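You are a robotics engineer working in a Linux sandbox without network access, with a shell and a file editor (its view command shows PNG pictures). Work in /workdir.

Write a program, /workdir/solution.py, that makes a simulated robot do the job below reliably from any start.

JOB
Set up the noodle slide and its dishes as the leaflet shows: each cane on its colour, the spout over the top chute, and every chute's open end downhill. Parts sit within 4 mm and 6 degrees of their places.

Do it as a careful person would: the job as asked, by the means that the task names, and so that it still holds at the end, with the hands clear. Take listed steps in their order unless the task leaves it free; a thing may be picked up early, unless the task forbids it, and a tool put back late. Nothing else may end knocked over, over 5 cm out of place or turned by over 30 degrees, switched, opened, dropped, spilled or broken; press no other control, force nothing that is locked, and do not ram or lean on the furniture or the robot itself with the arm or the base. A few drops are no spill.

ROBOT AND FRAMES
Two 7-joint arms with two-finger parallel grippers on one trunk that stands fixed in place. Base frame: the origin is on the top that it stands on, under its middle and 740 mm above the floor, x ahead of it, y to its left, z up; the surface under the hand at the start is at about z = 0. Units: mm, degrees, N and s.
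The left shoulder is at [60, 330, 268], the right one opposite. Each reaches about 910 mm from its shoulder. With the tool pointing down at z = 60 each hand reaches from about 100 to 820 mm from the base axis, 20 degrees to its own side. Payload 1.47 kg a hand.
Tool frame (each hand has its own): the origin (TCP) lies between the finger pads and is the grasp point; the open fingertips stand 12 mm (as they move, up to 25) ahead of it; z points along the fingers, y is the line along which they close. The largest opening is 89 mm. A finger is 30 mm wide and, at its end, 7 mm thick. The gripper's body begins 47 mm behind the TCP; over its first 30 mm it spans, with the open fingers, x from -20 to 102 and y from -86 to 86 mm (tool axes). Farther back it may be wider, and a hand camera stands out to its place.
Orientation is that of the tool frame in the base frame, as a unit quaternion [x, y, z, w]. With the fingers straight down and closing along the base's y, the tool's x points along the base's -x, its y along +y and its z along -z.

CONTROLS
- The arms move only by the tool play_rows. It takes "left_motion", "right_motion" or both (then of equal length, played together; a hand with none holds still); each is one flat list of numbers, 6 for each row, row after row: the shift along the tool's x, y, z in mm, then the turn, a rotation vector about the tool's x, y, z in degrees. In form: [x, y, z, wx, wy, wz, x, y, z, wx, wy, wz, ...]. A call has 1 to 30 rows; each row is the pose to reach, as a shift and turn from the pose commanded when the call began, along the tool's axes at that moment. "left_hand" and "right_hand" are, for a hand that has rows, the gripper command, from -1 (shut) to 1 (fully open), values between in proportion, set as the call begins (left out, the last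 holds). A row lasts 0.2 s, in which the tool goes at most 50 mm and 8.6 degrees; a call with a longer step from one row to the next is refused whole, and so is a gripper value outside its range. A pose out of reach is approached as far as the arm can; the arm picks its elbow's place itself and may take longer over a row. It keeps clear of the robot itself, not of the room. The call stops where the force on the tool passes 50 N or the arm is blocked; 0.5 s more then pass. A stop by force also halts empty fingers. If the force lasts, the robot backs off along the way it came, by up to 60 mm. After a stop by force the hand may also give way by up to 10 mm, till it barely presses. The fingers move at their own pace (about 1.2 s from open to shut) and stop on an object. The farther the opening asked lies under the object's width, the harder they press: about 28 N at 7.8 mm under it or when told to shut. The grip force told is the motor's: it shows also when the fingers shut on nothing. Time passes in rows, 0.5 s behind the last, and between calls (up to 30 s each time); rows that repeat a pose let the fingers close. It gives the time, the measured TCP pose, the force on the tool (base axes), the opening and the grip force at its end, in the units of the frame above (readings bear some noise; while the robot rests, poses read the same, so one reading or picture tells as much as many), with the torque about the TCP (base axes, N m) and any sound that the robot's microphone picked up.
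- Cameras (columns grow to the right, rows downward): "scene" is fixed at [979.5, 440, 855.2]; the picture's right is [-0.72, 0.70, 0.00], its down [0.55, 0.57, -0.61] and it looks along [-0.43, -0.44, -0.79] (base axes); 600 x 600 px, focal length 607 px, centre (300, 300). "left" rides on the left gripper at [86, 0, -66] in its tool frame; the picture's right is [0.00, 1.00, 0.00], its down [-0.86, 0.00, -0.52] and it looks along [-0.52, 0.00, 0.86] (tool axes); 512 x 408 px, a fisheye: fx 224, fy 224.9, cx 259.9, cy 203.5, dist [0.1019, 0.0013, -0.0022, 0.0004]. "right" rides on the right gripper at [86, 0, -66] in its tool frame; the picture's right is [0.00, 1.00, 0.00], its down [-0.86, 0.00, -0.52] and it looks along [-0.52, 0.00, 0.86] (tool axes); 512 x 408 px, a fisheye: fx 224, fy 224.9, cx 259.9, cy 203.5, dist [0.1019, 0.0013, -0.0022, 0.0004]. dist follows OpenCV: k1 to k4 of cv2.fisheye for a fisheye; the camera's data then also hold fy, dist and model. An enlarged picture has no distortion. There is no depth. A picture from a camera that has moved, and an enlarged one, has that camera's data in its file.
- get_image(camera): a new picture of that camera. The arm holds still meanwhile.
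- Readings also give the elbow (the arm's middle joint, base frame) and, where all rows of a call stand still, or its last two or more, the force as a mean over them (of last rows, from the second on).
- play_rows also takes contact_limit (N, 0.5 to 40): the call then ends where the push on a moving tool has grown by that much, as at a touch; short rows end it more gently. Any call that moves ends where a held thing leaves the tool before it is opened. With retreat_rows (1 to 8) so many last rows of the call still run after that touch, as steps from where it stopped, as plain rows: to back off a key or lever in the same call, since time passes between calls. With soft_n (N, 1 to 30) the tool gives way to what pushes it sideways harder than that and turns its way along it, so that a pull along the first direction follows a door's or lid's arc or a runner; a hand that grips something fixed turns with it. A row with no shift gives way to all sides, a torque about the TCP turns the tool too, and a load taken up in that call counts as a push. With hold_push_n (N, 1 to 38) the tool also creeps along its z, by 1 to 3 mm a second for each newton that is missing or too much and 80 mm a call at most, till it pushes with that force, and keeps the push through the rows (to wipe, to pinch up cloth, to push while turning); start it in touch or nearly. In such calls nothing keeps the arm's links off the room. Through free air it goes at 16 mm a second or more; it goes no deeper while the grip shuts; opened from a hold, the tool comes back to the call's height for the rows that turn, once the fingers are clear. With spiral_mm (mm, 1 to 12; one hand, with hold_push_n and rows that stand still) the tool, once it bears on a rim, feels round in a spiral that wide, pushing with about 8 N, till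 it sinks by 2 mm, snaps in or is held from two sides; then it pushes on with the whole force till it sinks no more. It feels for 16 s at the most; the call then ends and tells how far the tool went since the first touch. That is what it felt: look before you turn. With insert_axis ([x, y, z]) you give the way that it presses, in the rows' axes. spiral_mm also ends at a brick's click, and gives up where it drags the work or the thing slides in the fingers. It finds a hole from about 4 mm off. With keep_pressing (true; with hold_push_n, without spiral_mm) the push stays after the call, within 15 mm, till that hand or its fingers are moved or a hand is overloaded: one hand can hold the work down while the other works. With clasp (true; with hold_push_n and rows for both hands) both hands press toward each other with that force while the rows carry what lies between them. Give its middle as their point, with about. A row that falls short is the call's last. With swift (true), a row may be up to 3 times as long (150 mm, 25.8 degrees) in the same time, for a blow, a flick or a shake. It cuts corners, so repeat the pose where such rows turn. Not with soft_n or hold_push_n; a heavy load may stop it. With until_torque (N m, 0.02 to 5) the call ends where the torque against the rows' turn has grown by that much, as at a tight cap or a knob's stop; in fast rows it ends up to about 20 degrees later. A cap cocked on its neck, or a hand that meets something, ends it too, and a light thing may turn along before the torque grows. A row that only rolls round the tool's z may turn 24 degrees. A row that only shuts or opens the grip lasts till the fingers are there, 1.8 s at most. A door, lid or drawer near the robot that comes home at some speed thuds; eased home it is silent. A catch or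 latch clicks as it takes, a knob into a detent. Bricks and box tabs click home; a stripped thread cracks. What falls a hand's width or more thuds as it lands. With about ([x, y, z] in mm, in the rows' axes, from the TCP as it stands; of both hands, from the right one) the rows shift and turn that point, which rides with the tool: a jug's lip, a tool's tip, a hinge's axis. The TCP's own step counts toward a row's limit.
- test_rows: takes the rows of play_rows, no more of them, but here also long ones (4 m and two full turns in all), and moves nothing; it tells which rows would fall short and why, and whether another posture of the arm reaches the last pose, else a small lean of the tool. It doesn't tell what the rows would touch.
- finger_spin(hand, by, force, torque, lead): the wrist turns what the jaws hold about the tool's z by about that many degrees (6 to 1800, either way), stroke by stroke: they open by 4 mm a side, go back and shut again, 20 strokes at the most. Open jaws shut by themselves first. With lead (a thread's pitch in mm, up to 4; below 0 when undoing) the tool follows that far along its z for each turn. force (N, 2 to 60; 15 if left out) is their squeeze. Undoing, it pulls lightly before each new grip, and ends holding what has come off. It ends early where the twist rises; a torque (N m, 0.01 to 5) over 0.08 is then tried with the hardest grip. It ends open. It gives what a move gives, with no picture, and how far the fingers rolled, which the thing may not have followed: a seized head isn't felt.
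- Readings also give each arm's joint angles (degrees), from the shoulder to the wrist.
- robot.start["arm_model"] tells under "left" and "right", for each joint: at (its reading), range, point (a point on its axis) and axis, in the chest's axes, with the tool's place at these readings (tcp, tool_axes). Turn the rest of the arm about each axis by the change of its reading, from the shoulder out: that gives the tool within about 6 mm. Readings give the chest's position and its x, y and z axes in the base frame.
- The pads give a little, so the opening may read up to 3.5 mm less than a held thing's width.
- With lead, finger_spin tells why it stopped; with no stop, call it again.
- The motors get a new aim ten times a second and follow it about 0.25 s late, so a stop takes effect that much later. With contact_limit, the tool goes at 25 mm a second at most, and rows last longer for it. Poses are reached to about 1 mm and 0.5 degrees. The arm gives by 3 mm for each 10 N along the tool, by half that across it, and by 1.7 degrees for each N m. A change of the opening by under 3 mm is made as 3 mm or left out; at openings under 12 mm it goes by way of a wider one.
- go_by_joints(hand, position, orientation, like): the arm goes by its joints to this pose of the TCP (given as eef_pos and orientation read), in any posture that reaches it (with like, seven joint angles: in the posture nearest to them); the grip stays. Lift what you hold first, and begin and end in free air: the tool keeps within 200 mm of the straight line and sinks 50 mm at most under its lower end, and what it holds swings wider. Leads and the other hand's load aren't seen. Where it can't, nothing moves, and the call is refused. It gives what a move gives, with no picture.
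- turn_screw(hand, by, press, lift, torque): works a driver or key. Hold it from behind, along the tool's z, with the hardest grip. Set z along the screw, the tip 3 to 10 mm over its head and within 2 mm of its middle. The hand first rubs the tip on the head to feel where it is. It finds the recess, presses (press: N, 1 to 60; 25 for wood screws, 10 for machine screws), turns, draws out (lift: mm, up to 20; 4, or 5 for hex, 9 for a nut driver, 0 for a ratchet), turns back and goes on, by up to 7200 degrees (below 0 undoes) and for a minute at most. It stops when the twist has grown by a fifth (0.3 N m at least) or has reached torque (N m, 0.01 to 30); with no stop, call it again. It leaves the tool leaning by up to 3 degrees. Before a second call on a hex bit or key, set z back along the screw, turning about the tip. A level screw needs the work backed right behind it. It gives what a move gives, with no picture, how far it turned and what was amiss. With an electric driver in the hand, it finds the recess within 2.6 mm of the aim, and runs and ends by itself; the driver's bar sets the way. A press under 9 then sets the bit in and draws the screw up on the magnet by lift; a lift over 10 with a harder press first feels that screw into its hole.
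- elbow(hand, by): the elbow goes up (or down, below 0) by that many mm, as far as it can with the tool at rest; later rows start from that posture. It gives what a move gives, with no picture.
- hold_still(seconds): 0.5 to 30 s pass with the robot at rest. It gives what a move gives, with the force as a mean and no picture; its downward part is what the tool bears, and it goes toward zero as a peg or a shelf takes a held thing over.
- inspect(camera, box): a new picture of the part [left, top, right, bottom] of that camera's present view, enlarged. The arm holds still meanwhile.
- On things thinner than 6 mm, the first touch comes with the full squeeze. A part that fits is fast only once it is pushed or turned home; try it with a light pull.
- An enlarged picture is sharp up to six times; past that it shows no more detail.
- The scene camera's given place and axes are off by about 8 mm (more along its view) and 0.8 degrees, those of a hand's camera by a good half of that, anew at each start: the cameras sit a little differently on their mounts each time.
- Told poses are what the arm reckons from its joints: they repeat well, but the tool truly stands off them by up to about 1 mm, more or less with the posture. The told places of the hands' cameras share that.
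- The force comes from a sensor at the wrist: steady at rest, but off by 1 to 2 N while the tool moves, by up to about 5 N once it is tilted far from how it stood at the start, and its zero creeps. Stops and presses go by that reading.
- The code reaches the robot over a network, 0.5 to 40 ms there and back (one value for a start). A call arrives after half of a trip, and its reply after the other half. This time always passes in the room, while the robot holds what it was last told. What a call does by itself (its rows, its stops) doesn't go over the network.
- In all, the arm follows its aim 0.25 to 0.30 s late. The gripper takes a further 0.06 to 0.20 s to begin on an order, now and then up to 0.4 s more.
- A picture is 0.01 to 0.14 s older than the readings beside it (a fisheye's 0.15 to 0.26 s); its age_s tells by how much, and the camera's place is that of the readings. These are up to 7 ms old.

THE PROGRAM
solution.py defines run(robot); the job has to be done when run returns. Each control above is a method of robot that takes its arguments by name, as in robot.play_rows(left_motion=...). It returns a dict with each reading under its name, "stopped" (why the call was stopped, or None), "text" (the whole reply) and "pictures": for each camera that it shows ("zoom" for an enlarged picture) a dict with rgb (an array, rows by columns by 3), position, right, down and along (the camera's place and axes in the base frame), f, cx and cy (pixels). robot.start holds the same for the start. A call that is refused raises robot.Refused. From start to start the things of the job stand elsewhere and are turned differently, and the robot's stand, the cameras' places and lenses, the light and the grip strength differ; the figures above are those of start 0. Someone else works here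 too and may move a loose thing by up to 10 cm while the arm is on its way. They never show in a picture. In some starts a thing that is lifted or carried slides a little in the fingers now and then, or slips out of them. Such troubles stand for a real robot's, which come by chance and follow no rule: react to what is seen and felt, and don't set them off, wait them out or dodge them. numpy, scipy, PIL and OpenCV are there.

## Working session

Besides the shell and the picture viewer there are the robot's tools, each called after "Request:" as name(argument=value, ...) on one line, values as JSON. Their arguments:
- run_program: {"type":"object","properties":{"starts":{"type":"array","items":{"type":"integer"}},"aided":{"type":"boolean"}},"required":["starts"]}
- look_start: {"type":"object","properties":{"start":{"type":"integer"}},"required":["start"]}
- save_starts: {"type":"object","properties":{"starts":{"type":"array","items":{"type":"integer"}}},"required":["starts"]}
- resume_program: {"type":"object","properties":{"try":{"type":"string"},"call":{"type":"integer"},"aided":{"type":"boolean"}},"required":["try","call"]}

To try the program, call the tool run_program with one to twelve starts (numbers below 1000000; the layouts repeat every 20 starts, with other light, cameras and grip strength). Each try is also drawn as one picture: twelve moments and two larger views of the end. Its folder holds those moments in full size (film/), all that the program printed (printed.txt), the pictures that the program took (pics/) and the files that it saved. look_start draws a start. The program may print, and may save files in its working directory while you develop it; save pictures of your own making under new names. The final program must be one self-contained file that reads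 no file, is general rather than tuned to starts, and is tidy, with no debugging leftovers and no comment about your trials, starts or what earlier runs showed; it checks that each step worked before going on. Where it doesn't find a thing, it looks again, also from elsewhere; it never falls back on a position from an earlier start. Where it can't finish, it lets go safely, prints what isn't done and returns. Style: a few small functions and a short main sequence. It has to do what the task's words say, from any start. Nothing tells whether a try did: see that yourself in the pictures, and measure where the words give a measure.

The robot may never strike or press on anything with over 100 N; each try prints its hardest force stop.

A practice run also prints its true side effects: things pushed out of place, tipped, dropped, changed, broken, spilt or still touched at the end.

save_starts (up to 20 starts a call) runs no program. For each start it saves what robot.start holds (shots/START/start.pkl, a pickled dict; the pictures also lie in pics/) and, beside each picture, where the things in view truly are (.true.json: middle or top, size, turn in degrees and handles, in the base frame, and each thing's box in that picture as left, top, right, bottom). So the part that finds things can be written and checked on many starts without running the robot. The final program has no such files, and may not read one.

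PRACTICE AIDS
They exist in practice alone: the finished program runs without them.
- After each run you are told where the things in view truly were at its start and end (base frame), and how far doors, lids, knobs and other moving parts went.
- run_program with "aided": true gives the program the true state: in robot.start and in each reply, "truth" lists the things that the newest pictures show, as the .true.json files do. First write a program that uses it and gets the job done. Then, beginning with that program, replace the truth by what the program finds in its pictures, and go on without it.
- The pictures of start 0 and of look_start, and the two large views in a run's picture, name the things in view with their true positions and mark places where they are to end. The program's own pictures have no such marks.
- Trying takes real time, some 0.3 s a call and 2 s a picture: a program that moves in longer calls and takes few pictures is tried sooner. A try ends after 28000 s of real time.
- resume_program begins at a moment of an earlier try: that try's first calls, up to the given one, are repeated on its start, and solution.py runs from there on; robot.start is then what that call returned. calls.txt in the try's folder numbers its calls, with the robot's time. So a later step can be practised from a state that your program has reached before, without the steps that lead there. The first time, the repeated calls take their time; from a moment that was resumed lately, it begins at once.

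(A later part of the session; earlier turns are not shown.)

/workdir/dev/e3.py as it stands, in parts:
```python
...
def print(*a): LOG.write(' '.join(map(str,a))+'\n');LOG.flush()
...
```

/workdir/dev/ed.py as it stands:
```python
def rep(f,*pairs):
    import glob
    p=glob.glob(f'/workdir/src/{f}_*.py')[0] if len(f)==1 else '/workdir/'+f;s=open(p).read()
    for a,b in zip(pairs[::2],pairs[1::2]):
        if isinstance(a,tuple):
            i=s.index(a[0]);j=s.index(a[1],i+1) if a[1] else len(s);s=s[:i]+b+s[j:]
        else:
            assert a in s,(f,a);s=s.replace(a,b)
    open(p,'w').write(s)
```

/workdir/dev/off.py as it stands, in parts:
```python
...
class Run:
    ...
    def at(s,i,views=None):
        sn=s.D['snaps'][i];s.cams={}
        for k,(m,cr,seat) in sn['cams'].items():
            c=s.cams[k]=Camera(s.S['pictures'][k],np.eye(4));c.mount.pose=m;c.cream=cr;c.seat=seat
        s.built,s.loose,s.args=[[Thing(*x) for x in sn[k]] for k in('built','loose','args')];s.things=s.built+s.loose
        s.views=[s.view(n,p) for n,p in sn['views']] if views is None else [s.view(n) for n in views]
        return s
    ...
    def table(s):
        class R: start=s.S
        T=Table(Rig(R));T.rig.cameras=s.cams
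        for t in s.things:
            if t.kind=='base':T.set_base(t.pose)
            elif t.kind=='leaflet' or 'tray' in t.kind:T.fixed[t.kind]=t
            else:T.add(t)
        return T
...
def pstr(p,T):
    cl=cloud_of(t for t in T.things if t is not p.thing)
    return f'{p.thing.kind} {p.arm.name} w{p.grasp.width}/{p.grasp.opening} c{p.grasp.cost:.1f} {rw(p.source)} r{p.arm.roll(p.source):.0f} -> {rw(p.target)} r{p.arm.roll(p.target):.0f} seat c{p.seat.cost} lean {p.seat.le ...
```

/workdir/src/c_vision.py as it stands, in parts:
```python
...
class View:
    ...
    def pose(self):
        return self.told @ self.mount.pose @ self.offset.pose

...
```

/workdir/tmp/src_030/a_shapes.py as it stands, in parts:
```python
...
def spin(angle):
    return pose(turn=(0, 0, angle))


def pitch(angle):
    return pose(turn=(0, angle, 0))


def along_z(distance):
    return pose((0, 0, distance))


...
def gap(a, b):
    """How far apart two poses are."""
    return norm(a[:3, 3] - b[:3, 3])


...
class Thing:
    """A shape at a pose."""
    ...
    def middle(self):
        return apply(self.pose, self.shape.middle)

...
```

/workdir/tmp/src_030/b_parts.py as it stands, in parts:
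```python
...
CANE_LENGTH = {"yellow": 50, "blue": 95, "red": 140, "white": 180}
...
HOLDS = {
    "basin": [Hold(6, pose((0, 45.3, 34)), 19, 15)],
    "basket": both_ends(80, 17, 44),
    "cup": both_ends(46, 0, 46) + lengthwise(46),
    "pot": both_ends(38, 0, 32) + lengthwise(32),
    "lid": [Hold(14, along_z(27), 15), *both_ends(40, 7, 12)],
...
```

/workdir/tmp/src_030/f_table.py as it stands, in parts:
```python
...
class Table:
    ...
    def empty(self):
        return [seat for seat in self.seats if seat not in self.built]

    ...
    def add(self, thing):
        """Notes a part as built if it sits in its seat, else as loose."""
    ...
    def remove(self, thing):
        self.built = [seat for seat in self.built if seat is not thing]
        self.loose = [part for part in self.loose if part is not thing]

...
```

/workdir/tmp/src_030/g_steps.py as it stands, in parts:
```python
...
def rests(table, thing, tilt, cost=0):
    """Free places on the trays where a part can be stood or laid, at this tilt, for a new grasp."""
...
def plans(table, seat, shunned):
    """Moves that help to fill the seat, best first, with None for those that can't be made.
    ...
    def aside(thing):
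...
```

View /workdir/tmp/a.png

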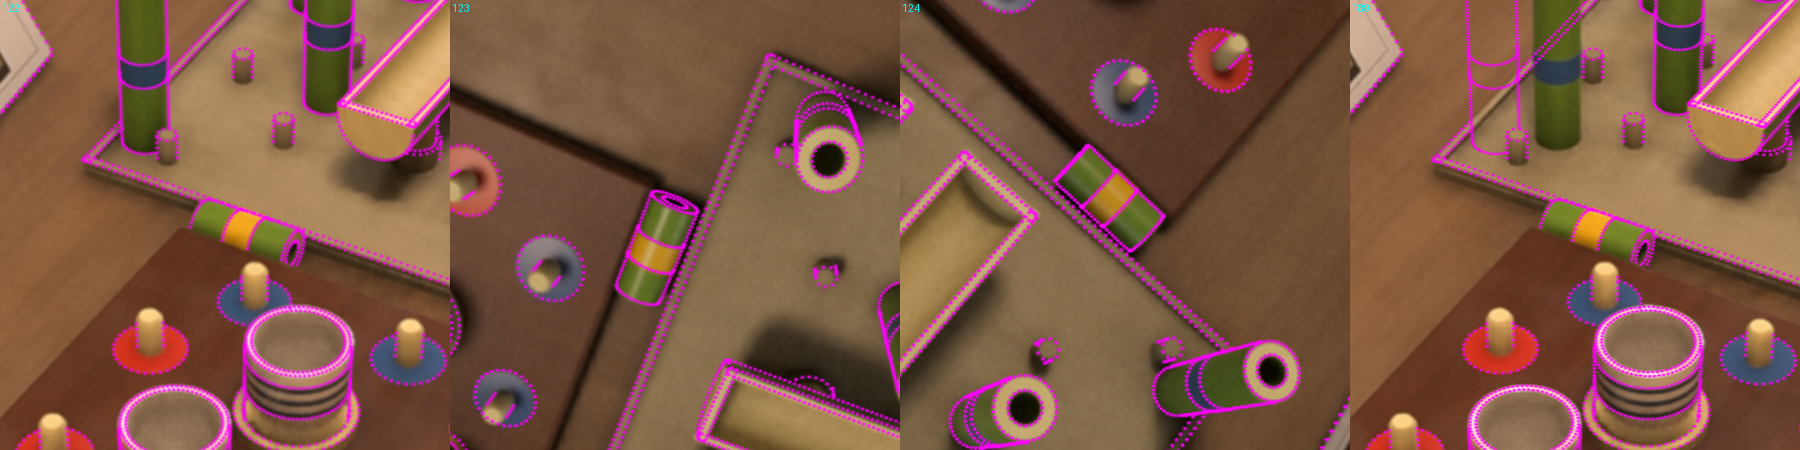

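```bash
cd /workdir; ./py - <<'E'
from ed import rep
rep('b','''# A strip by which jaws can take a part: the width there, a pose at its end, how far it runs down from that,
# and how much of it the fingers have to cover.
Hold = namedtuple("Hold", "width end length cover", defaults=[9])''','''# A strip by which jaws can take a part: the width there, a pose at its end, how far it runs down from that,
# how much of it the fingers have to cover, and what speaks against it.
Hold = namedtuple("Hold", "width end length cover risk", defaults=[9, 0])''',
'''    **{colour + " cane": [Hold(24, along_z(length), length)] for colour, length in CANE_LENGTH.items()},''',
'''    **{colour + " cane": cane_holds(length) for colour, length in CANE_LENGTH.items()},''',
'''SHAPES = {
''','''def cane_holds(length):
    """A firm hold anywhere along a cane, and shallow ones for a cane that lies in a gap."""
    over = pose((14, 0, length / 2)) @ pitch(90)
    across_ends = [Hold(length, over @ spin(angle), 9, risk=8) for angle in (-90, 90) if length < 70]
    return [Hold(24, along_z(length), length), Hold(23, over, 9, risk=10), *across_ends]


SHAPES = {
''')
rep('e','''    for (width, end, length, cover), tilt in itertools.product(HOLDS[kind], (0, 10, 20, 30, 40, 50, 60, 75, 90)):
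''','''    for (width, end, length, cover, risk), tilt in itertools.product(HOLDS[kind], (0, 10, 20, 30, 40, 50, 60, 75, 90)):
''','''cost += 60 / np.clip''','''cost += risk + 60 / np.clip''')
rep('g','''    def aside(thing):
        upright, others = rests(table, thing, 0), [other for other in table.things if other is not thing]
''','''    def aside(thing, away_from=None):
        def places(tilt):
            return [rest for rest in rests(table, thing, tilt)
                    if not away_from or apart(rest, away_from) > apart(thing, away_from) + 60]

        upright, others = places(0), [other for other in table.things if other is not thing]
''','''laid = rests(table, thing, 72 if thing.kind in ("lid", "basket") else 88)
        laid.sort(key=lambda rest: rest.cost + norm(rest.middle - thing.middle) / 100)''','''laid = places(72 if thing.kind in ("lid", "basket") else 88)
        laid.sort(key=lambda rest: rest.cost + apart(rest, thing) / 100)''',
'''key=lambda thing: norm(thing.middle - part.middle)):
            yield from aside(thing) if norm(thing.middle - part.middle) < 170 and thing not in fallen else ()''',
'''key=lambda thing: apart(thing, part)):
            yield from aside(thing, part) if apart(thing, part) < 170 and thing not in fallen else ()''',
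'''def free_sockets(''','''def apart(thing, other):
    return norm(thing.middle - other.middle)


def free_sockets(''')
E
cat > tmp/t46.py <<'E'
from off import *
r=Run('030_start114')
for kind,x,z in(('yellow cane',504,10.8),('yellow cane',504,12.5),('yellow cane',590,12),('blue cane',530,11),('blue cane',600,12),('red cane',560,12.5),('red cane',620,11.5)):
    r.at(142);T=r.table();y=next(t for t in T.loose if t.kind=='yellow cane')
    if kind!=y.kind:
        T.remove(y);T.built.append(T.empty[0]);T.remove(next(t for t in T.loose if t.kind==kind));y=Thing(kind,y.pose);T.loose.append(y)
        for o in [t for t in T.loose if t.kind==kind and t is not y]:T.remove(o)
    y.pose=pose((x-y.middle[0],0,z-y.middle[2]))@y.pose;seat=next(s for s in T.empty if s.kind==kind);print('--',kind,x,z)
    for _ in range(6):
        t0=time.time();p=next(filter(None,plans(T,seat,[])),None)
        if not p:print('none');break
        print(pstr(p,T),'%.0fs'%(time.time()-t0));T.remove(p.thing);T.add(Thing(p.thing.kind,p.seat.pose))
        if p.seat is seat:break
E
./py tmp/t46.py; cat dev/mkresume.py; cat dev/drop.py
```

```text
-- yellow cane 504 10.8
yellow cane right w50/72 c14.7 [504. 137.  34.   1.  20.] r130 -> [ 503. -400.   41.    5.   -2.] r217 seat c0 lean 88 e0.6 c5.1 e0.1 c0.7 43s
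yellow cane right w24/46 c4.3 [ 515. -377.   40.  -32.  -32.] r316 -> [652.   1.  66.  20. -33.] r99 seat c0 lean 0 e3.4 c3.2 e2.4 c0.0 5s
-- yellow cane 504 12.5
yellow cane right w50/72 c14.7 [504. 139.  35.   1.  15.] r133 -> [ 491. -388.   40.    1.    1.] r37 seat c0 lean 88 e0.5 c3.8 e0.2 c0.6 55s
yellow cane right w24/46 c4.3 [ 515. -377.   40.  -32.  -32.] r316 -> [652.   1.  66.  20. -33.] r99 seat c0 lean 0 e3.4 c3.2 e2.4 c0.0 5s
-- yellow cane 590 12
yellow cane right w50/72 c14.7 [590. 139.  35.   1.  15.] r127 -> [ 575. -388.   40.   -1.    1.] r128 seat c0 lean 88 e0.3 c4.0 e0.0 c0.6 41s
yellow cane right w24/46 c3.8 [ 560. -385.   41.   19.  -19.] r53 -> [ 578. -322.   44.   -0.  -60.] r291 seat c6 lean 0 e1.7 c3.3 e4.6 c0.2 6s
yellow cane right w24/46 c2.3 [ 579. -347.   54.   -3.   10.] r70 -> [663. -19.  64.  -0.  10.] r113 seat c0 lean 0 e0.1 c0.0 e0.1 c0.6 3s
-- blue cane 530 11
none
-- blue cane 600 12
none
-- red cane 560 12.5
chute left w9/19 c7.6 [523. 283.  59.  34. -20.] r248 -> [452. 359.  49. -51.  17.] r232 seat c4 lean 88 e1.8 c3.6 e3.5 c1.9 17s
blue cane right w24/46 c1.5 [485. 257.  88.  -5.  20.] r122 -> [ 498. -412.   87.    5.  -19.] r254 seat c0 lean 0 e1.3 c0.0 e0.4 c0.0 14s
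chute right w9/19 c5.9 [591. 274.  60.  34.  10.] r148 -> [ 595. -328.   49.   10.   52.] r161 seat c0 lean 88 e3.7 c1.1 e3.4 c0.5 16s
blue cane right w24/46 c1.6 [420. 184.  88.  -7.   7.] r278 -> [ 598. -413.   87.    0.  -10.] r85 seat c0 lean 0 e1.3 c0.0 e0.1 c0.0 12s
none
-- red cane 620 11.5
chute left w9/19 c7.6 [523. 283.  59.  34. -20.] r248 -> [452. 359.  49. -51.  17.] r232 seat c4 lean 88 e1.8 c3.6 e3.5 c1.9 18s
none
# mkresume.py RUN SNAP -> solution.py that starts from the knowledge at that snap
from off import *
import base64,os
ALL={}
for a in sys.argv[1:]:
    name,i,*hint=a.split(':');r=Run(name);sn=r.D['snaps'][int(i)];s=int(name.split('start')[1].split('_')[0])
    S=r.D.get('start') or pickle.load(open(f'/workdir/shots/{s}/start.pkl','rb'))
    S={k:v for k,v in S.items() if k not in('truth','text')};S['pictures']={k:{**p,'rgb':p['rgb'][:,:,:0]} for k,p in S['pictures'].items()}
    t=[float(l.split()[1]) for l in open(f'/workdir/runs/{name}/calls.txt') if l.split()[0]==str(sn['call'])][0]
    ALL[t]=S,sn,[np.array([*map(float,h.split(',')),0]) for h in hint];print(name,'call',sn['call'],t)
open('/workdir/tmp/resume.py','w').write('''

import base64 as _b64
_ALL=_pk.loads(_b64.b64decode(%r))
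_ri=Rig.__init__
def _rinit(self,robot):
    global _S,_SN,_H
    _S,_SN,_H=_ALL[min(_ALL,key=lambda t:abs(t-robot.start['t']))]
    class R: start={**_S,**robot.start,'pictures':_S['pictures']}
    _ri(self,R);self.robot=robot
    for k,(m,cr,seat) in _SN['cams'].items():
        c=self.cameras[k];c.mount.pose=m;c.cream=cr;c.seat=seat
Rig.__init__=_rinit
def _survey(T):
    _G['table']=T;_G['stack']=[]
    for k,p in _SN['built']+_SN['loose']:
        t=Thing(k,p)
        if k=='base':T.set_base(p)
        elif k=='leaflet' or 'tray' in k:T.fixed[k]=t
        else:T.add(t)
    T.hints=_H
    for a in T.rig.arms.values():a.outward=FREE if norm(T.fixed['leaflet'].points-a.shoulder,axis=1).min()>140 else CRAMPED
Table.survey=_survey
'''%base64.b64encode(pickle.dumps(ALL)))
os.system('/workdir/build tmp/resume.py')


# ---- practice harness: lets parts fall in mid-carry
_tr=Arm.travel
def _travel(self,corners):
    if 'rg' not in _G:_G['rg']=np.random.default_rng(int(abs(sum(self.rig.robot.start['left_eef_pos']))*10)+int(self.rig.robot.start['pictures']['scene']['rgb'].sum()));_G['dropped']=set()
    rg=_G['rg'];k=len(_G['table'].built)
    if self.load and k not in _G['dropped']:
        _G['dropped'].add(k)
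        if rg.random()<0.25:
            w=self.path([self.pose,*corners],28);_tr(self,w[:1+rg.integers(min(len(w),12 if rg.random()<.5 else 99))]);_log('!! advance DROP',_fmt(self.held))
            self.load=None;self.grip(self.opening+12);self.rig.robot.hold_still(seconds=2);_G['n']+=1
            raise Setback('dropped for practice')
    return _tr(self,corners)
Arm.travel=_travel
```

```bash
cd /workdir && wc -l src/*.py && awk 'length>120{print FILENAME": "FNR": "length}' src/*.py; diff -r src tmp/src_030 | head -150
```

```text
  287 src/a_shapes.py
  189 src/b_parts.py
  321 src/c_vision.py
  223 src/d_robot.py
  199 src/e_plan.py
  301 src/f_table.py
  249 src/g_steps.py
 1769 total
diff -r src/b_parts.py tmp/src_030/b_parts.py
105,111d104
< def cane_holds(length):
<     """A firm hold anywhere along a cane, and shallow ones for a cane that lies in a gap."""
<     over = pose((14, 0, length / 2)) @ pitch(90)
<     across_ends = [Hold(length, over @ spin(angle), 9, risk=8) for angle in (-90, 90) if length < 70]
<     return [Hold(24, along_z(length), length), Hold(23, over, 9, risk=10), *across_ends]
< 
< 
137,138c130,131
< # how much of it the fingers have to cover, and what speaks against it.
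< Hold = namedtuple("Hold", "width end length cover risk", defaults=[9, 0])
---
> # and how much of it the fingers have to cover.
> Hold = namedtuple("Hold", "width end length cover", defaults=[9])
151c144
<     **{colour + " cane": cane_holds(length) for colour, length in CANE_LENGTH.items()},
---
>     **{colour + " cane": [Hold(24, along_z(length), length)] for colour, length in CANE_LENGTH.items()},
diff -r src/e_plan.py tmp/src_030/e_plan.py
76c76
<     for (width, end, length, cover, risk), tilt in itertools.product(HOLDS[kind], (0, 10, 20, 30, 40, 50, 60, 75, 90)):
---
>     for (width, end, length, cover), tilt in itertools.product(HOLDS[kind], (0, 10, 20, 30, 40, 50, 60, 75, 90)):
87c87
<                     cost += risk + 60 / np.clip(contact, 8, 12 + length / 3) + tilt / 6 * (width < 10)
---
>                     cost += 60 / np.clip(contact, 8, 12 + length / 3) + tilt / 6 * (width < 10)
diff -r src/g_steps.py tmp/src_030/g_steps.py
5,8d4
< def apart(thing, other):
<     return norm(thing.middle - other.middle)
< 
< 
48,53c44,45
<     def aside(thing, away_from=None):
<         def places(tilt):
<             return [rest for rest in rests(table, thing, tilt)
<                     if not away_from or apart(rest, away_from) > apart(thing, away_from) + 60]
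< 
<         upright, others = places(0), [other for other in table.things if other is not thing]
---
>     def aside(thing):
>         upright, others = rests(table, thing, 0), [other for other in table.things if other is not thing]
58,59c50,51
<         laid = places(72 if thing.kind in ("lid", "basket") else 88)
<         laid.sort(key=lambda rest: rest.cost + apart(rest, thing) / 100)
---
>         laid = rests(table, thing, 72 if thing.kind in ("lid", "basket") else 88)
>         laid.sort(key=lambda rest: rest.cost + norm(rest.middle - thing.middle) / 100)
78,79c70,71
<         for thing in sorted(table.loose, key=lambda thing: apart(thing, part)):
<             yield from aside(thing, part) if apart(thing, part) < 170 and thing not in fallen else ()
---
>         for thing in sorted(table.loose, key=lambda thing: norm(thing.middle - part.middle)):
>             yield from aside(thing) if norm(thing.middle - part.middle) < 170 and thing not in fallen else ()
```

```bash
cd /workdir && cat src/e_plan.py
```

```text
# ---------------------------------------------------------------- planning

AMPLE = 22  # Room between a hand and a thing that leaves nothing to gain.
BUDGET = 36  # The highest cost of a plan that is worth trying.
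BACK_OFF = along_z(-48)
HOVER, LIFT = 12, 24
Grasp = namedtuple("Grasp", "pose width opening cost")
# A part, taken to be at the pose at, and the poses of the tool where it is grasped and where it is seated.
Plan = namedtuple("Plan", "arm thing at grasp source seat target")


class Seat(Thing):
    """A place for a part: how deep it sinks in there, whether any turn will do, and what speaks against it."""

    def __init__(self, kind, at, depth, any_turn=True, cost=0):
        super().__init__(kind, at)
        self.depth, self.any_turn, self.cost = depth, any_turn, cost

    def goal(self, at):
        return nearest_turn(self.pose, at) if self.any_turn else self.pose

    def bears(self, other):
        """Whether the part in the other seat rests on the part in this one."""
        return other.pose[2, 3] > self.pose[2, 3] + 1 and norm((other.pose - self.pose)[:2, 3]) < 45

    def holds(self, thing):
        turn = as_row(inv(self.goal(thing.pose)) @ thing.pose)[3:]
        return thing.kind == self.kind and norm(thing.middle - self.middle) < 3.2 and norm(turn) < 4.5


def cloud_of(things):
    """Points on the things, for a hand to keep clear of."""
    points = np.vstack([thing.points[::2] for thing in things])
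    return np.float32(points[points[:, 2] > 3])


def clearance(shapes, tools, cloud):
    """The least room, up to AMPLE, between the cloud and the shapes that the tool carries through these poses."""
    room = AMPLE
    for shape in shapes:
        near = [cloud[:0]]
        for tool in tools:
            low = apply(tool, shape.middle)[2] - abs(tool[2, :3]) @ shape.half_size - AMPLE
            local = apply(np.float32(inv(tool)), cloud[cloud[:, 2] > low])
            near.append(local[(abs(local - shape.middle) < shape.half_size + AMPLE).all(1)])
        room = shape.distance(np.vstack(near)).min(initial=room)
    return room


def route(arm, start, end, shapes, cloud, lowest=0, detours=(0,), least=12):
    """The corners of the lowest way up, across and down that has ample room, or else the most; None below the least.

    Half way across it may lie to one side by any of the detours. Near its ends less room will do.
    """
    best, side = None, unit(np.cross(UP, (end - start)[:3, 3]))
    for height, detour in itertools.product(np.arange(max(lowest, min(start[2, 3], end[2, 3])), 480, 20), detours):
        rise, fall = arm.raised(start, height), arm.raised(end, height)
        straight = [rise, *arm.way(rise, fall)]
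        corners = [rise, pose(detour * side) @ straight[len(straight) // 2], fall] if detour else [rise, fall]
        way = np.array([rise, *arm.path(corners, 15)])
        if lowest or arm.strain(way[2:-3]).sum() < np.inf:
            room = min(2 * clearance(shapes, [*way[:3], *way[-3:]], cloud), clearance(shapes, way[3:-3], cloud))
            if room > least:
                best, least = [*corners, end], room
            if room == AMPLE:
                break
    return best


@lru_cache(None)
def grasps(kind):
    """Ways to take a part, as poses of the tool in the part's frame; the cost is low for a firm hold."""
    found = []
    for (width, end, length, cover, risk), tilt in itertools.product(HOLDS[kind], (0, 10, 20, 30, 40, 50, 60, 75, 90)):
        bites = [(2, 8), (5, 6), (10, 6), (10, 10), (14, 14), (20, 6), (20, 18)]
        if tilt >= 30:
            corner_bite = (7 - 15.5 * np.cos(np.radians(tilt))) / np.sin(np.radians(tilt))
            bites += [(down, corner_bite) for down in (25, 45, length / 2)] + [(-7, 6)]
        for (down, bite), lean in itertools.product(bites, {tilt, -tilt}):
            tip = along_z(-down) @ pitch(180 + lean) @ along_z(bite)
            x, _, z = apply(inv(tip), grid(0, 0, np.arange(-length, 0))).T
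            contact = ((abs(x) < 15) & (z < 0)).sum()
            if contact >= min(length, cover) and z.min() > -55:
                for play, cost in ((11, 0), (5, 0.5)) if width < 70 else ((4.4, 0),):
                    cost += risk + 60 / np.clip(contact, 8, 12 + length / 3) + tilt / 6 * (width < 10)
                    found.append(Grasp(end @ tip @ along_z(-finger_reach(width)), width, round(width + 2 * play), cost))
    return [grasp for grasp in found if fits_jaws(kind, grasp, grasp.pose)]


def fits_jaws(kind, grasp, tool):
    """Whether the hand, at this pose in a part's frame, is clear of the rest of the part."""
    points = apply(inv(tool), SHAPES[kind].surface[:, :3])
    beside = points[(abs(points[:, 1]) > grasp.width / 2 + 2.5) | (points[:, 2] < -40)]
    return clearance([hand_shape(grasp.width), hand_shape(grasp.opening), CAMERA_SHAPE], [np.eye(4)], beside) > 2


def crowding(arm, tool, grasp, cloud):
    """A cost for the lack of room that the arm has at this pose and on its way there."""
    shapes = hand_shape(grasp.opening), CAMERA_SHAPE, hand_shape(grasp.width)
    room = lowest = min(Thing("hand", tool, shape).bottom for shape in shapes)
    if room > 2.5:
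        near = cloud[norm(cloud - apply(tool, -150 * UP), axis=1) < 230]
        room = min(room, clearance(shapes, [tool], near))
    if room > 2.5:
        ways = [tool @ BACK_OFF, *(along_z(lift) @ tool @ BACK_OFF for lift in (50, 100)),
                *(along_z(lift) @ tool for lift in (30, 80))]
        limbs = norm(cloud[cloud[:, 2] > 50][::8, None] - arm.limbs(tool), axis=2).min() - 55
        room = min(room, limbs / 2, clearance(shapes[:2], ways, near))
    return (30 / min(room, 12) - 2.5 + max(20 - lowest, 0) / 8) if room > 2.5 else np.inf


def is_blind(arm, tool, at, cloud):
    """Whether something stands between the hand's camera and the foot of a part lifted from the pose at."""
    eye = (tool @ arm.rig.cameras[arm.name].seat)[:3, 3]
    sight_line = np.linspace(eye, at[:3, 3], 40)[:-5] + (LIFT + HOVER) * UP
    return KDTree(sight_line).query(cloud[cloud[:, 2] > sight_line[:, 2].min()], distance_upper_bound=9)[0].min() < 9


class Stances:
    """An arm's poses at a thing, for each grasp and each turn about the thing's axis, and their costs so far."""

    def __init__(self, arm, thing, at, level, cloud, shunned=()):
        """Among the turns is one with the jaws level for a thing at the pose level."""
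        self.arm, self.thing, self.at, self.cloud, self.checked = arm, thing, at, cloud, set()
        first = np.degrees(np.arctan2(level[2, 1], level[2, 0]))
        angles = (0, 180) if thing.kind == "chute" else first + np.arange(0, 360, 15)
        self.turns = at @ [spin(angle) for angle in angles]
        tools = self.turns @ [[grasp.pose] for grasp in grasps(thing.kind)]
        self.costs = arm.effort(tools) + arm.strain(along_z(45) @ tools).clip(0, 6) / 2
        for tool in shunned:
            change = tools - tool
            self.costs += (norm(change[..., :3], axis=(2, 3)) < 0.6) * (2 + 3 * (norm(change[..., 3], axis=2) < 15))

    def tool(self, index, turn):
        return self.turns[turn] @ grasps(self.thing.kind)[index].pose

    def check(self, index, turn):
        """Adds the cost of crowding to a pose, once; tells whether the pose is possible."""
        if (index, turn) not in self.checked:
            self.checked.add((index, turn))
            kind, tool, grasp = self.thing.kind, self.tool(index, turn), grasps(self.thing.kind)[index]
            cost = crowding(self.arm, tool, grasp, self.cloud) if self.arm.strain(tool @ BACK_OFF) < np.inf else np.inf
            fits = cost < np.inf and (kind not in KEYED or fits_jaws(kind, grasp, inv(self.at) @ tool))
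            self.costs[index, turn] += cost + 3 * is_blind(self.arm, tool, self.at, self.cloud) if fits else np.inf
        return self.costs[index, turn] < np.inf


def handlings(arms, choices, seats, things, shunned):
    """Pairs of stances, at a part and at a seat."""
    for arm, thing in itertools.product(arms, choices):
        cloud = cloud_of(other for other in things if other is not thing)
        targets = [Stances(arm, seat, seat.pose, (seat if seat.any_turn else thing).pose, cloud) for seat in seats]
        for end in either_way_up(thing.shape.middle[2])[:1 + ("cane" in thing.kind)]:
            source = Stances(arm, thing, thing.pose @ end, thing.pose @ end, cloud, shunned)
            yield from ((source, target) for target in targets)


def easiest(source, target, index):
    """The least cost so far of a grasp, and its turns at the source and the target."""
    here, there = source.costs[index], target.costs[index]
    start, end = (here.argmin(), there.argmin()) if target.thing.any_turn else [(here + there).argmin()] * 2
    return here[start] + there[end] + target.thing.cost + grasps(source.thing.kind)[index].cost, start, end


def ranked_plans(pairs):
    """For each grasp that is possible at both stances of a pair, its plan; the easiest come first."""
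    queue = sorted((easiest(*pair, index), number, index) for number, pair in enumerate(pairs)
                   for index in np.flatnonzero(pair[0].costs.min(1) + pair[1].costs.min(1) < BUDGET))
    while queue and queue[0][0][0] < BUDGET:
        (cost, start, end), number, index = heapq.heappop(queue)
        source, target = pairs[number]
        possible = source.check(index, start) and target.check(index, end)
        if possible and easiest(source, target, index) == (cost, start, end):
            yield Plan(source.arm, source.thing, source.at, grasps(source.thing.kind)[index],
                       source.tool(index, start), target.thing, target.tool(index, end))
        else:
            heapq.heappush(queue, (easiest(source, target, index), number, index))


def has_route(plan, things):
    shapes = hand_shape(plan.grasp.width), CAMERA_SHAPE, plan.thing.shape.moved(inv(plan.source) @ plan.at)
    lifted, over_seat = along_z(LIFT) @ plan.source, along_z(plan.seat.depth + LIFT) @ plan.target
    return route(plan.arm, lifted, over_seat, shapes, cloud_of(thing for thing in things if thing is not plan.thing))


def choose_plan(arms, choices, seats, things, shunned):
    """The easiest way to bring one of the choices to one of the seats, or None. Shunned poses have failed before."""
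    blocked = []
    for plan in ranked_plans(list(handlings(arms, choices, seats, things, shunned))):
        if not any(plan.arm is other.arm and is_near(plan.source, other.source, 20, 25)
                   and is_near(plan.target, other.target, 20, 25) for other in blocked):
            if has_route(plan, things):
                return plan
            blocked.append(plan)
        if len(blocked) == 25:
            break
    return None
```

```bash
cd /workdir && cat src/g_steps.py; cat src/b_parts.py
```

```text
# ---------------------------------------------------------------- the steps

def apart(thing, other):
    return norm(thing.middle - other.middle)


def free_sockets(table, thing, cost):
    """Seats for a part with pins in its tray's sockets."""
    tray = table.fixed[TRAYS[thing.kind]]
    seats = [Seat(thing.kind, tray.pose @ socket @ spin(angle), PIN_LENGTH, thing.kind == "spout", cost)
             for socket in SOCKETS[thing.kind] for angle in (0, 180) if tray]
    ignored = [tray] if thing.lean < 15 else [tray, thing]
    cloud = cloud_of(other for other in table.things if other not in ignored)
    return [seat for seat in seats if clearance([seat.shape], [seat.pose], cloud) > 5]


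def rests(table, thing, tilt, cost=0):
    """Free places on the trays where a part can be stood or laid, at this tilt, for a new grasp."""
    if thing.kind in SOCKETS and not tilt:
        return free_sockets(table, thing, cost)
    cloud = cloud_of(other for other in table.things if other is not thing)
    low, tall = (KDTree(cloud[cloud[:, 2] > height, :2]) for height in (TRAY_TOP + 1, 25))
    trays, seats = filter(None, map(table.fixed.get, SIDES)), []
    for tray, x, yaw in itertools.product(trays, (-100, 0, 100), range(0, 360, 45) if tilt else [0]):
        attitude = spin(yaw) @ pitch(tilt) @ spin(np.copysign(90, thing.pose[2, 1]))
        spots = apply(tray.pose, grid(spaced(x - 45, x + 45, 10), spaced(-100, 100, 10), TRAY_TOP))
        outlines = (spots[:, None] + thing.resting(attitude, 0 * UP).points[:60])[..., :2]
        floor, room = (tree.query(outlines)[0].min(1) for tree in (low, tall))
        same_place = norm((spots - thing.middle)[:, :2], axis=1) < 50
        best = (floor.clip(0, 15) + room.clip(0, 150) / 15 - 30 * same_place).argmax()
        if room[best] > 25 and (floor[best] > 6 or tilt):
            at = thing.resting(attitude, spots[best]).pose
            seats.append(Seat(thing.kind, at, 36 if tilt else 10, cost=cost + 4 * (floor[best] <= 6)))
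    return seats


def plans(table, seat, shunned):
    """Moves that help to fill the seat, best first, with None for those that can't be made.

    A part that can't go straight to its seat is first put there turned round, or is stood or laid down in the open;
    so is one that is in the way.
    """
    def move(choices, seats, things=table.things):
        return choose_plan(table.rig.arms.values(), choices, seats, things, shunned)

    def aside(thing, away_from=None):
        def places(tilt):
            return [rest for rest in rests(table, thing, tilt)
                    if not away_from or apart(rest, away_from) > apart(thing, away_from) + 60]

        upright, others = places(0), [other for other in table.things if other is not thing]
        if thing.kind == seat.kind and thing.lean < 15:
            yield move([thing], [rest for rest in upright if move([rest], [seat], others)])
        yield move([thing], upright)
        upright += [seat, *turned] if thing.kind == seat.kind else []
        laid = places(72 if thing.kind in ("lid", "basket") else 88)
        laid.sort(key=lambda rest: rest.cost + apart(rest, thing) / 100)
        easiest_laying = move([thing], laid)
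        if easiest_laying:
            yield from (move([thing], [rest]) for rest in laid[:24] if move([rest], upright, others))
            yield easiest_laying

    def is_on_base(thing):
        return table.base.shape.distance(apply(inv(table.base.pose), thing.points[:100] * (1, 1, 0))).min() <= 0

    turned = [Seat(seat.kind, seat.pose @ spin(180), seat.depth, seat.kind == "spout", 4)] if seat.kind in KEYED else []
    parts = [thing for thing in table.loose if thing.kind == seat.kind]
    fallen = sorted((thing for thing in parts if thing.lean > 15 or is_on_base(thing)), key=lambda thing: -thing.lean)
    for thing in table.loose:
        yield from aside(thing) if is_on_base(thing) and thing not in parts else ()
    for thing in fallen:
        yield move([thing], [seat, *(turned if thing.lean > 15 else []), *rests(table, thing, 0, 6)])
        yield from aside(thing)
    yield move(parts, [seat])
    for part in parts:
        for thing in sorted(table.loose, key=lambda thing: apart(thing, part)):
            yield from aside(thing, part) if apart(thing, part) < 170 and thing not in fallen else ()


def plan_move(table, seat, shunned):
    """The best move that can be made; if there is none, the parts are measured anew for the next try."""
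    plan = next(filter(None, plans(table, seat, shunned)), None)
    if not plan:
        for thing in table.loose:
            if thing.kind == seat.kind:
                table.recheck(thing)
        raise Setback("it is not to be found" if table.missing[seat.kind] else "no hand can take it")
    return plan


def sighted(table, plan, *camera_names):
    """The plan, suited to the part as the hand sees it from close by; None if that is not about where it should be."""
    seen = plan.thing.copy(plan.at)
    views = table.rig.look(seen.around(25), *camera_names)
    score = pin_down(seen, views, [thing for thing in table.things if thing is not plan.thing], 3, known=True)
    at = seen.pose if seen.kind in KEYED else nearest_turn(seen.pose, plan.at)
    source = at @ inv(plan.at) @ plan.source
    return plan._replace(at=at, source=source) if score > DOUBTFUL and is_near(source, plan.source, 7, 12) else None


def pick(table, plan):
    """Looks at the part once more, grasps it, checks the grip and lifts it."""
    arm, thing, grasp = plan.arm, plan.thing, plan.grasp
    table.park(but=arm)
    arm.grip(grasp.opening)
    table.go(arm, plan.source @ BACK_OFF)
    plan = sighted(table, plan, arm.name, "scene")
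    if not plan:
        table.recheck(thing)
        raise Setback("it was not where it had been seen")
    arm.slide(plan.source @ BACK_OFF)
    between_fingers = arm.slide(plan.source, 5, contact_limit=4) and sighted(table, plan, arm.name)
    if between_fingers:
        arm.grip(0)
    if not between_fingers or not max(grasp.width - 5, 1) < arm.opening < grasp.width + 3:
        let_go(arm, grasp)
        table.recheck(thing)
        raise Setback("the fingers did not get hold of it")
    table.remove(thing)
    arm.load, arm.load_width = thing.copy(inv(plan.source) @ plan.at), arm.opening
    arm.slide(along_z(LIFT) @ arm.pose, 6)


def line_up(table, arm, seat):
    """Brings the part in the hand over its seat by sight; gives the pose of the tool that seats it."""
    for slack in (3, 6, 9, 3, 3):
        views = table.rig.look(arm.held.around(45), arm.name, "scene")
        held = arm.held
        score = table.align(held, views, slid(held, arm.pose), slack)
        if score < DOUBTFUL or not is_near(held.pose, arm.held.pose, 40, 50):
            continue
        arm.load.pose = inv(arm.pose) @ held.pose
        target = seat.goal(held.pose) @ inv(arm.load.pose)
        hover = along_z(seat.depth + HOVER) @ target
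        if is_near(hover, arm.pose, 4, 3.5):
            return target
        arm.slide(hover)
    raise Setback("it can't be lined up with its seat")


def hook_in(arm, target):
    """Sets the basin's far edge against the inside of its ring and levels it there; held by its wall, it would tip."""
    goal = target @ arm.load.pose
    away = unit((goal - target)[:3, 3] * (1, 1, 0))
    edge = goal[:3, 3] + RING_BORE["basin"] * away
    over, *inside = (pose(edge + out * away + height * UP, tilt * np.cross(UP, away)) @ pose(-edge) @ target
                     for out, height, tilt in ((-4, 10, 6), (-4, 6, 6), (-3, 3, 6), (-1, 2.5, 6), (1, 2, 6),
                                               (1.3, 2, 4.5), (1.3, 2, 3), (1.3, 2, 1.5), (1, 2, 0), (0, 2, 0)))
    arm.slide(over)
    arm.follow(inside, contact_limit=12)


def sink(arm, seat, target):
    """Lowers the part till it touches, and tells whether it went into its seat; if not, lifts it off again."""
    arm.slide(along_z(seat.depth + 4) @ target)
    if seat.kind == "basin":
        hook_in(arm, target)
    touched = not arm.slide(along_z(-7) @ target, 1.5, contact_limit=6)
    if (touched or seat.lean > 15) and arm.pose[2, 3] - target[2, 3] < 0.45 * seat.depth:
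        return True
    arm.slide(along_z(seat.depth + 4) @ target, 5)
    return False


def insert(table, plan):
    """Carries the part to its seat and feels for it, in ever wider circles round where it is seen."""
    arm, seat, hover = plan.arm, plan.seat, along_z(plan.seat.depth + HOVER)
    table.go(arm, along_z(seat.depth + LIFT) @ plan.target)
    arm.slide(hover @ plan.target, 3, contact_limit=6)
    for radius in np.array([1, 2, 3]) * (0.7 if seat.depth < PIN_LENGTH else 1.5):
        target = line_up(table, arm, seat)
        shifts = [0 * UP] + [radius * spin(angle)[:3, 0] for angle in (0, 120, 240, 60, 180, 300)]
        if any(sink(arm, seat, pose(shift) @ target) for shift in shifts):
            return
        arm.slide(hover @ target)
    raise Setback("it does not go into its seat")


def let_go(arm, grasp):
    """Opens the fingers and draws them back; gives the part that they held."""
    thing, arm.load = arm.held, None
    arm.grip(grasp.opening)
    arm.slide(arm.pose @ BACK_OFF, 12)
    return thing


def put_back(table, plan):
    """Sets the part down where it came from or, failing that, where the hand is."""
    arm = plan.arm
    with suppress(Setback):
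        table.go(arm, along_z(2 * LIFT) @ nearest_turn(plan.at, plan.source @ arm.load.pose) @ inv(arm.load.pose))
    if arm.load:
        arm.slide(along_z(-arm.held.bottom - 3) @ arm.pose, 2, contact_limit=6)
        table.recheck(let_go(arm, plan.grasp))


def advance(table, seat, shunned):
    """Makes one move towards filling the seat, and checks where the part has ended up."""
    plan = plan_move(table, seat, shunned)
    shunned.append(plan.source)
    try:
        pick(table, plan)
        insert(table, plan)
    except Setback:
        table.hints.append(plan.arm.pose[:3, 3])
        if plan.arm.load:
            put_back(table, plan)
        raise
    thing = let_go(plan.arm, plan.grasp)
    seen = thing.copy()
    views = table.rig.look(seen.around(35), plan.arm.name, "scene")
    if table.align(seen, views, tipped(seen)) > DOUBTFUL and seat.holds(seen):
        table.add(seen)
    else:
        table.recheck(thing)


def attempt(what, action, *arguments, tries=1):
    """Tells whether the action worked at one of these tries."""
    for _ in range(tries):
        try:
            action(*arguments)
            return True
        except Setback as setback:
            print(f"{what}: {setback}")
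    return False


def build(table):
    """Fills the seats in the leaflet's order, till all are seen to be filled or one has used up its tries."""
    tries, shunned = Counter(), defaultdict(list)
    while attempt("looking round", table.watch, tries=3):
        if not table.empty:
            attempt("last look", table.review, tries=3)
        seat = next(iter(table.empty), None)
        if not seat or tries[seat] >= 12:
            return
        tries[seat] += 4 if table.missing[seat.kind] else 1
        attempt(seat.kind, advance, table, seat, shunned[seat])


def run(robot):
    table = Table(Rig(robot))
    if attempt("survey", table.survey, tries=4):
        build(table)
    attempt("parking", table.park, tries=3)
    print("Not done: " + ", ".join(seat.kind for seat in table.empty) if table.empty else "The noodle slide is set up.")

# ---------------------------------------------------------------- the kit

# Against the base's cream rings: the middle and the spread of warmth and hue, and how warmth grows with hue.
COLOURS = {
    "green": (0.28, -0.58, 0.25, 0.23, -0.55),
    "blue": (-0.58, 0.13, 0.3, 0.12, 0),
    "red": (0.66, 0.62, 0.37, 0.23, 0),
    "yellow": (1.02, -0.57, 0.27, 0.27, -1.5),
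    "white": (-0.08, 0.12, 0.22, 0.07, 0),
    "cream": (0.09, 0.0, 0.22, 0.07, 0),
    "wicker": (0.36, -0.02, 0.28, 0.08, 0),
    "brown": (0.15, 0.26, 0.22, 0.07, 0),
    "any": (0, 0, 9, 9, 0),
}
CANE_LENGTH = {"yellow": 50, "blue": 95, "red": 140, "white": 180}
BOARD_TOP, TRAY_TOP, PIN_LENGTH = 16, 6, 12
# Places on the base. Each pair of pegs is listed in the way the water runs.
PEGS = {"white": [(-107, 80)], "red": [(-29, 80), (51, 80)],
        "blue": [(103, 55), (103, -25)], "yellow": [(79, -77), (-1, -77)]}
RINGS = {"basin": [(-76, -61)], "cup": [(-27, 20), (43, 0)], "pot": [(-97, 27)]}
RING_BORE = {"basin": 36.5, "cup": 23.5, "pot": 19.5}
# Where the trays have sockets for the parts with pins.
SOCKETS = {"chute": [pose((x, 0, 7)) @ spin(90) for x in (-16, 52, 120)], "spout": [pose((-106, -10, 7))]}
TRAYS = {"spout": "dish tray", "chute": "cane tray"}
TROUGH = pose((0, 0, 47.7), (0, 4, 0))


def base_shape():
    solids = [Solid("brown", (-135, -115, 0), (135, 115, BOARD_TOP))]
    for colour, places in PEGS.items():
        for x, y in places:
            at = pose((x, y, BOARD_TOP))
            solids += [tube(colour, 16.9, -1, 0.1, "t", at=at), tube("cream", 6, 0, 17, "s", at=at),
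                       tube("cream", 4.2, 17, 20, at=at)]
    for kind, bore in RING_BORE.items():
        solids += [tube("cream", bore + 4.1, 0, 6, "t", bore, pose((x, y, BOARD_TOP))) for x, y in RINGS[kind]]
    return Shape(solids, 3.5)


def tray_shape(pegs, sockets):
    solids = [Solid("any", (-160, -125, 0), (160, 125, TRAY_TOP))]
    solids += [Solid("any", (*corner, 0), (160, 125, 10), "t", at=spin(angle))
               for corner in ((156, -125), (-160, 121)) for angle in (0, 180)]
    solids += [tube("any", 5, TRAY_TOP, 22, "ts", at=pose((x, y, 0))) for x, y in pegs]
    solids += [tube("any", 13, -1, PIN_LENGTH, "ts", 7, at) for at in sockets]
    return Shape(solids, 3.5)


def cane_shape(colour):
    length = CANE_LENGTH[colour]
    low, high = length / 2 - 7, length / 2 + 7
    return Shape([tube("green cream", 11.9, 0, 1, "b", 6.3), tube("green", 12, 1, low, "s", 6.3),
                  tube(colour, 12.2, low, high, "tbs"), tube("green", 12, high, length - 1, "s", 6.3),
                  tube("cream", 11.6, length - 1, length, "t", 6.3)], 2)


def bowl(colour, *radii):
    """A flaring dish, from its radius up to each of four heights."""
    (foot, low), *steps = radii
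    walls = [tube(colour, radius, bottom, top, "tbs" * (top == steps[-1][1]), radius - 2.8)
             for (_, bottom), (radius, top) in zip(radii, steps)]
    return Shape([tube(colour, foot, 0, low, "b", foot - 3), tube(colour, foot - 3, 0, 3),
                  tube(colour, foot - 2.9, 3, low, "tb", foot - 3), *walls])


def beaker(colour, radius, height, *decoration):
    """A glazed dish with bevelled edges, whose foot mirrors what it stands on."""
    bore, foot = radius - 3, f"cream {colour}"
    return Shape([tube(colour, bore, 0, 3), tube(foot, radius, 0.7, 2, "b"), tube(foot, radius, 2, 7, "s", bore),
                  tube(colour, radius, 7, height - 1, "s", bore),
                  tube(colour, radius - 0.6, height - 1, height, "t", bore), *decoration], 2)


def pin(at=np.eye(4)):
    return [tube("cream", 4.2, 0, 2.5, "b", at=at), tube("cream", 6, 2.5, PIN_LENGTH, "ts", at=at)]


def chute_shape():
    """A half pipe that falls towards its open end, at +x, on two legs with pins."""
    pipe = TROUGH @ pitch(90)
    solids = [Solid("green cream", (0, -20.3, -90), (20.3, 20.3, 90), "ts", 20.3, 16.7, pipe),
              Solid("cream", (0, -20, -90), (20, 20, -86), "b", 20, 0, pipe),
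              Solid("cream", (-90, -20.3, 0), (90, -16.7, 4), "t", at=TROUGH),
              Solid("cream", (-90, 16.7, 0), (90, 20.3, 4), "t", at=TROUGH),
              Solid("cream", (-90, -20, 0), (-86, 20, 4), "t", at=TROUGH)]
    for x, top in ((-40, 32), (40, 26.5)):
        solids += [tube("cream", 10, PIN_LENGTH, top, "bs", at=pose((x, 0, 0))), *pin(pose((x, 0, 0)))]
    return Shape(solids)


def either_way_up(middle):
    return [np.eye(4), along_z(2 * middle) @ pitch(180)]


def both_ends(width, low, high):
    return [Hold(width, along_z(high), high - low), Hold(width, along_z(low) @ pitch(180), high - low)]


def lengthwise(length):
    """Holds across both ends, for a part that lies."""
    return [Hold(length, pose((5, 0, length / 2)) @ pitch(90) @ spin(angle), 10) for angle in (-90, 90)]


def cane_holds(length):
    """A firm hold anywhere along a cane, and shallow ones for a cane that lies in a gap."""
    over = pose((14, 0, length / 2)) @ pitch(90)
    across_ends = [Hold(length, over @ spin(angle), 9, risk=8) for angle in (-90, 90) if length < 70]
    return [Hold(24, along_z(length), length), Hold(23, over, 9, risk=10), *across_ends]


SHAPES = {
    "base": base_shape(),
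    "leaflet": Shape([Solid("any", (-300, -210, -2), (0, 210, 0), "t", at=pitch(60)),
                      Solid("any", (-187, -210, 0), (0, 210, 1), "t")], 5),
    "dish tray": tray_shape([(-115, 85)], SOCKETS["spout"]),
    "cane tray": tray_shape([*grid(-125, (-100, -20, 60)), *grid(-80, (-60, 20, 100))],
                            [at @ pose((x, 0, 0)) for at in SOCKETS["chute"] for x in (-40, 40)]),
    "basin": bowl("blue", (36, 6), (42, 11), (45, 14.5), (47.8, 34)),
    "basket": bowl("wicker", (28, 6), (34, 12), (37, 17), (39.8, 44)),
    "cup": beaker("white", 23, 46, tube("any", 23.05, 21.7, 39.5, "tb", 21.5)),
    "pot": beaker("red", 19, 32),
    "lid": Shape([tube("cream", 15, 0, 7, "bs"), tube("cream", 20, 7, 12, "tbs"),
                  tube("cream", 7, 12, 27, "tbs")], 1.5),
    "chute": chute_shape(),
    "spout": Shape([*pin(), tube("green", 21, 12, 16, "bs"), tube("green", 21, 16, 58, "ts", 18),
                    tube("cream", 4.2, 20, 52, "ts", at=pose((0, 0, 33), (0, 96, 0)))], 2),
    **{colour + " cane": cane_shape(colour) for colour in CANE_LENGTH},
}
# The parts whose turn about their own axis matters.
KEYED = ("chute", "spout")
# The changes of pose after which a part looks much the same.
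LOOK_ALIKES = {"chute": [TROUGH @ spin(angle) @ inv(TROUGH) for angle in (0, 180)],
               "spout": [end @ spin(angle) for end in either_way_up(35) for angle in range(0, 360, 10)],
               "cup": either_way_up(23), "pot": either_way_up(16)}
# A strip by which jaws can take a part: the width there, a pose at its end, how far it runs down from that,
# how much of it the fingers have to cover, and what speaks against it.
Hold = namedtuple("Hold", "width end length cover risk", defaults=[9, 0])
HOLDS = {
    "basin": [Hold(6, pose((0, 45.3, 34)), 19, 15)],
    "basket": both_ends(80, 17, 44),
    "cup": both_ends(46, 0, 46) + lengthwise(46),
    "pot": both_ends(38, 0, 32) + lengthwise(32),
    "lid": [Hold(14, along_z(27), 15), *both_ends(40, 7, 12)],
    "chute": [Hold(40, along_z(52), 16),
              *(Hold(9, pose((0, 0, 47.7), (-35, 0, 0)) @ pose((0, 15.3, 9)) @ spin(a), 17, 15) for a in (0, 180)),
              *(Hold(20, pose((-40, 0, 7)) @ pitch(180) @ spin(a), 20) for a in (-90, 90)),
              *(Hold(24, TROUGH @ pose((-78, 20 * side, -8.2), (-90 * side, 0, 0)) @ spin(a), 40, 26)
                for side in (-1, 1) for a in (0, 180))],
    "spout": [*both_ends(42, 12, 58), *lengthwise(58), Hold(12, pitch(180), 12, 8)],
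    **{colour + " cane": cane_holds(length) for colour, length in CANE_LENGTH.items()},
}
CAMERA_SHAPE = Shape([Solid("any", (0, -8, -132), (80, 8, -88)), Solid("any", (73, -16, -106), (112, 16, -60))], 5)


def finger_reach(opening):
    """How far the fingertips stand ahead of the tool's origin."""
    return 25 - 13 * ((opening - 10) / 78.5) ** 2


@lru_cache(None)
def hand_shape(opening):
    """The gripper and wrist in the tool's frame."""
    pad, tip = opening / 2, finger_reach(opening)
    solids = [Solid("any", (-22, -53, -80), (24, 53, -46)), Solid("any", (-37, -55, -170), (37, 55, -80)),
              Solid("any", (-55, -16, -130), (0, 16, -80)), tube("any", 46, -295, -170)]
    for at in (spin(0), spin(180)):
        solids += [Solid("any", (-15.5, pad, tip - 46), (15.5, pad + 7, tip), at=at),
                   Solid("any", (-10, pad + 7, tip - 46), (10, pad + 15, tip - 9), at=at),
                   Solid("any", (-14, pad - 2, -80), (14, pad + 30, tip - 43), at=at),
                   Solid("any", (-14, pad, -90), (14, 53 + 0.85 * pad, tip - 55), at=at)]
    return Shape(solids, 5)


def leaflet_steps():
    """Each step's part, its pose on the base, and how deep it sinks into its seat."""
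    for kind, ring, height, depth in (("basin", "basin", 0, 6), ("basket", "basin", 3, 25), ("cup", "cup", 0, 6),
                                      ("pot", "pot", 0, 6), ("lid", "pot", 25, 7)):
        yield from (Step(kind, pose((x, y, BOARD_TOP + height)), depth) for x, y in RINGS[ring])
    for colour, length in CANE_LENGTH.items():
        pegs = np.array(PEGS[colour])
        yield from (Step(colour + " cane", pose((x, y, BOARD_TOP)), 20) for x, y in pegs)
        x, y = pegs[-1] - pegs[0]
        seat = pose((*pegs.mean(0), BOARD_TOP + length - PIN_LENGTH)) @ spin(np.degrees(np.arctan2(y, x)))
        yield Step("spout" if colour == "white" else "chute", seat, PIN_LENGTH)


Step = namedtuple("Step", "kind seat depth")
STEPS = list(leaflet_steps())
```

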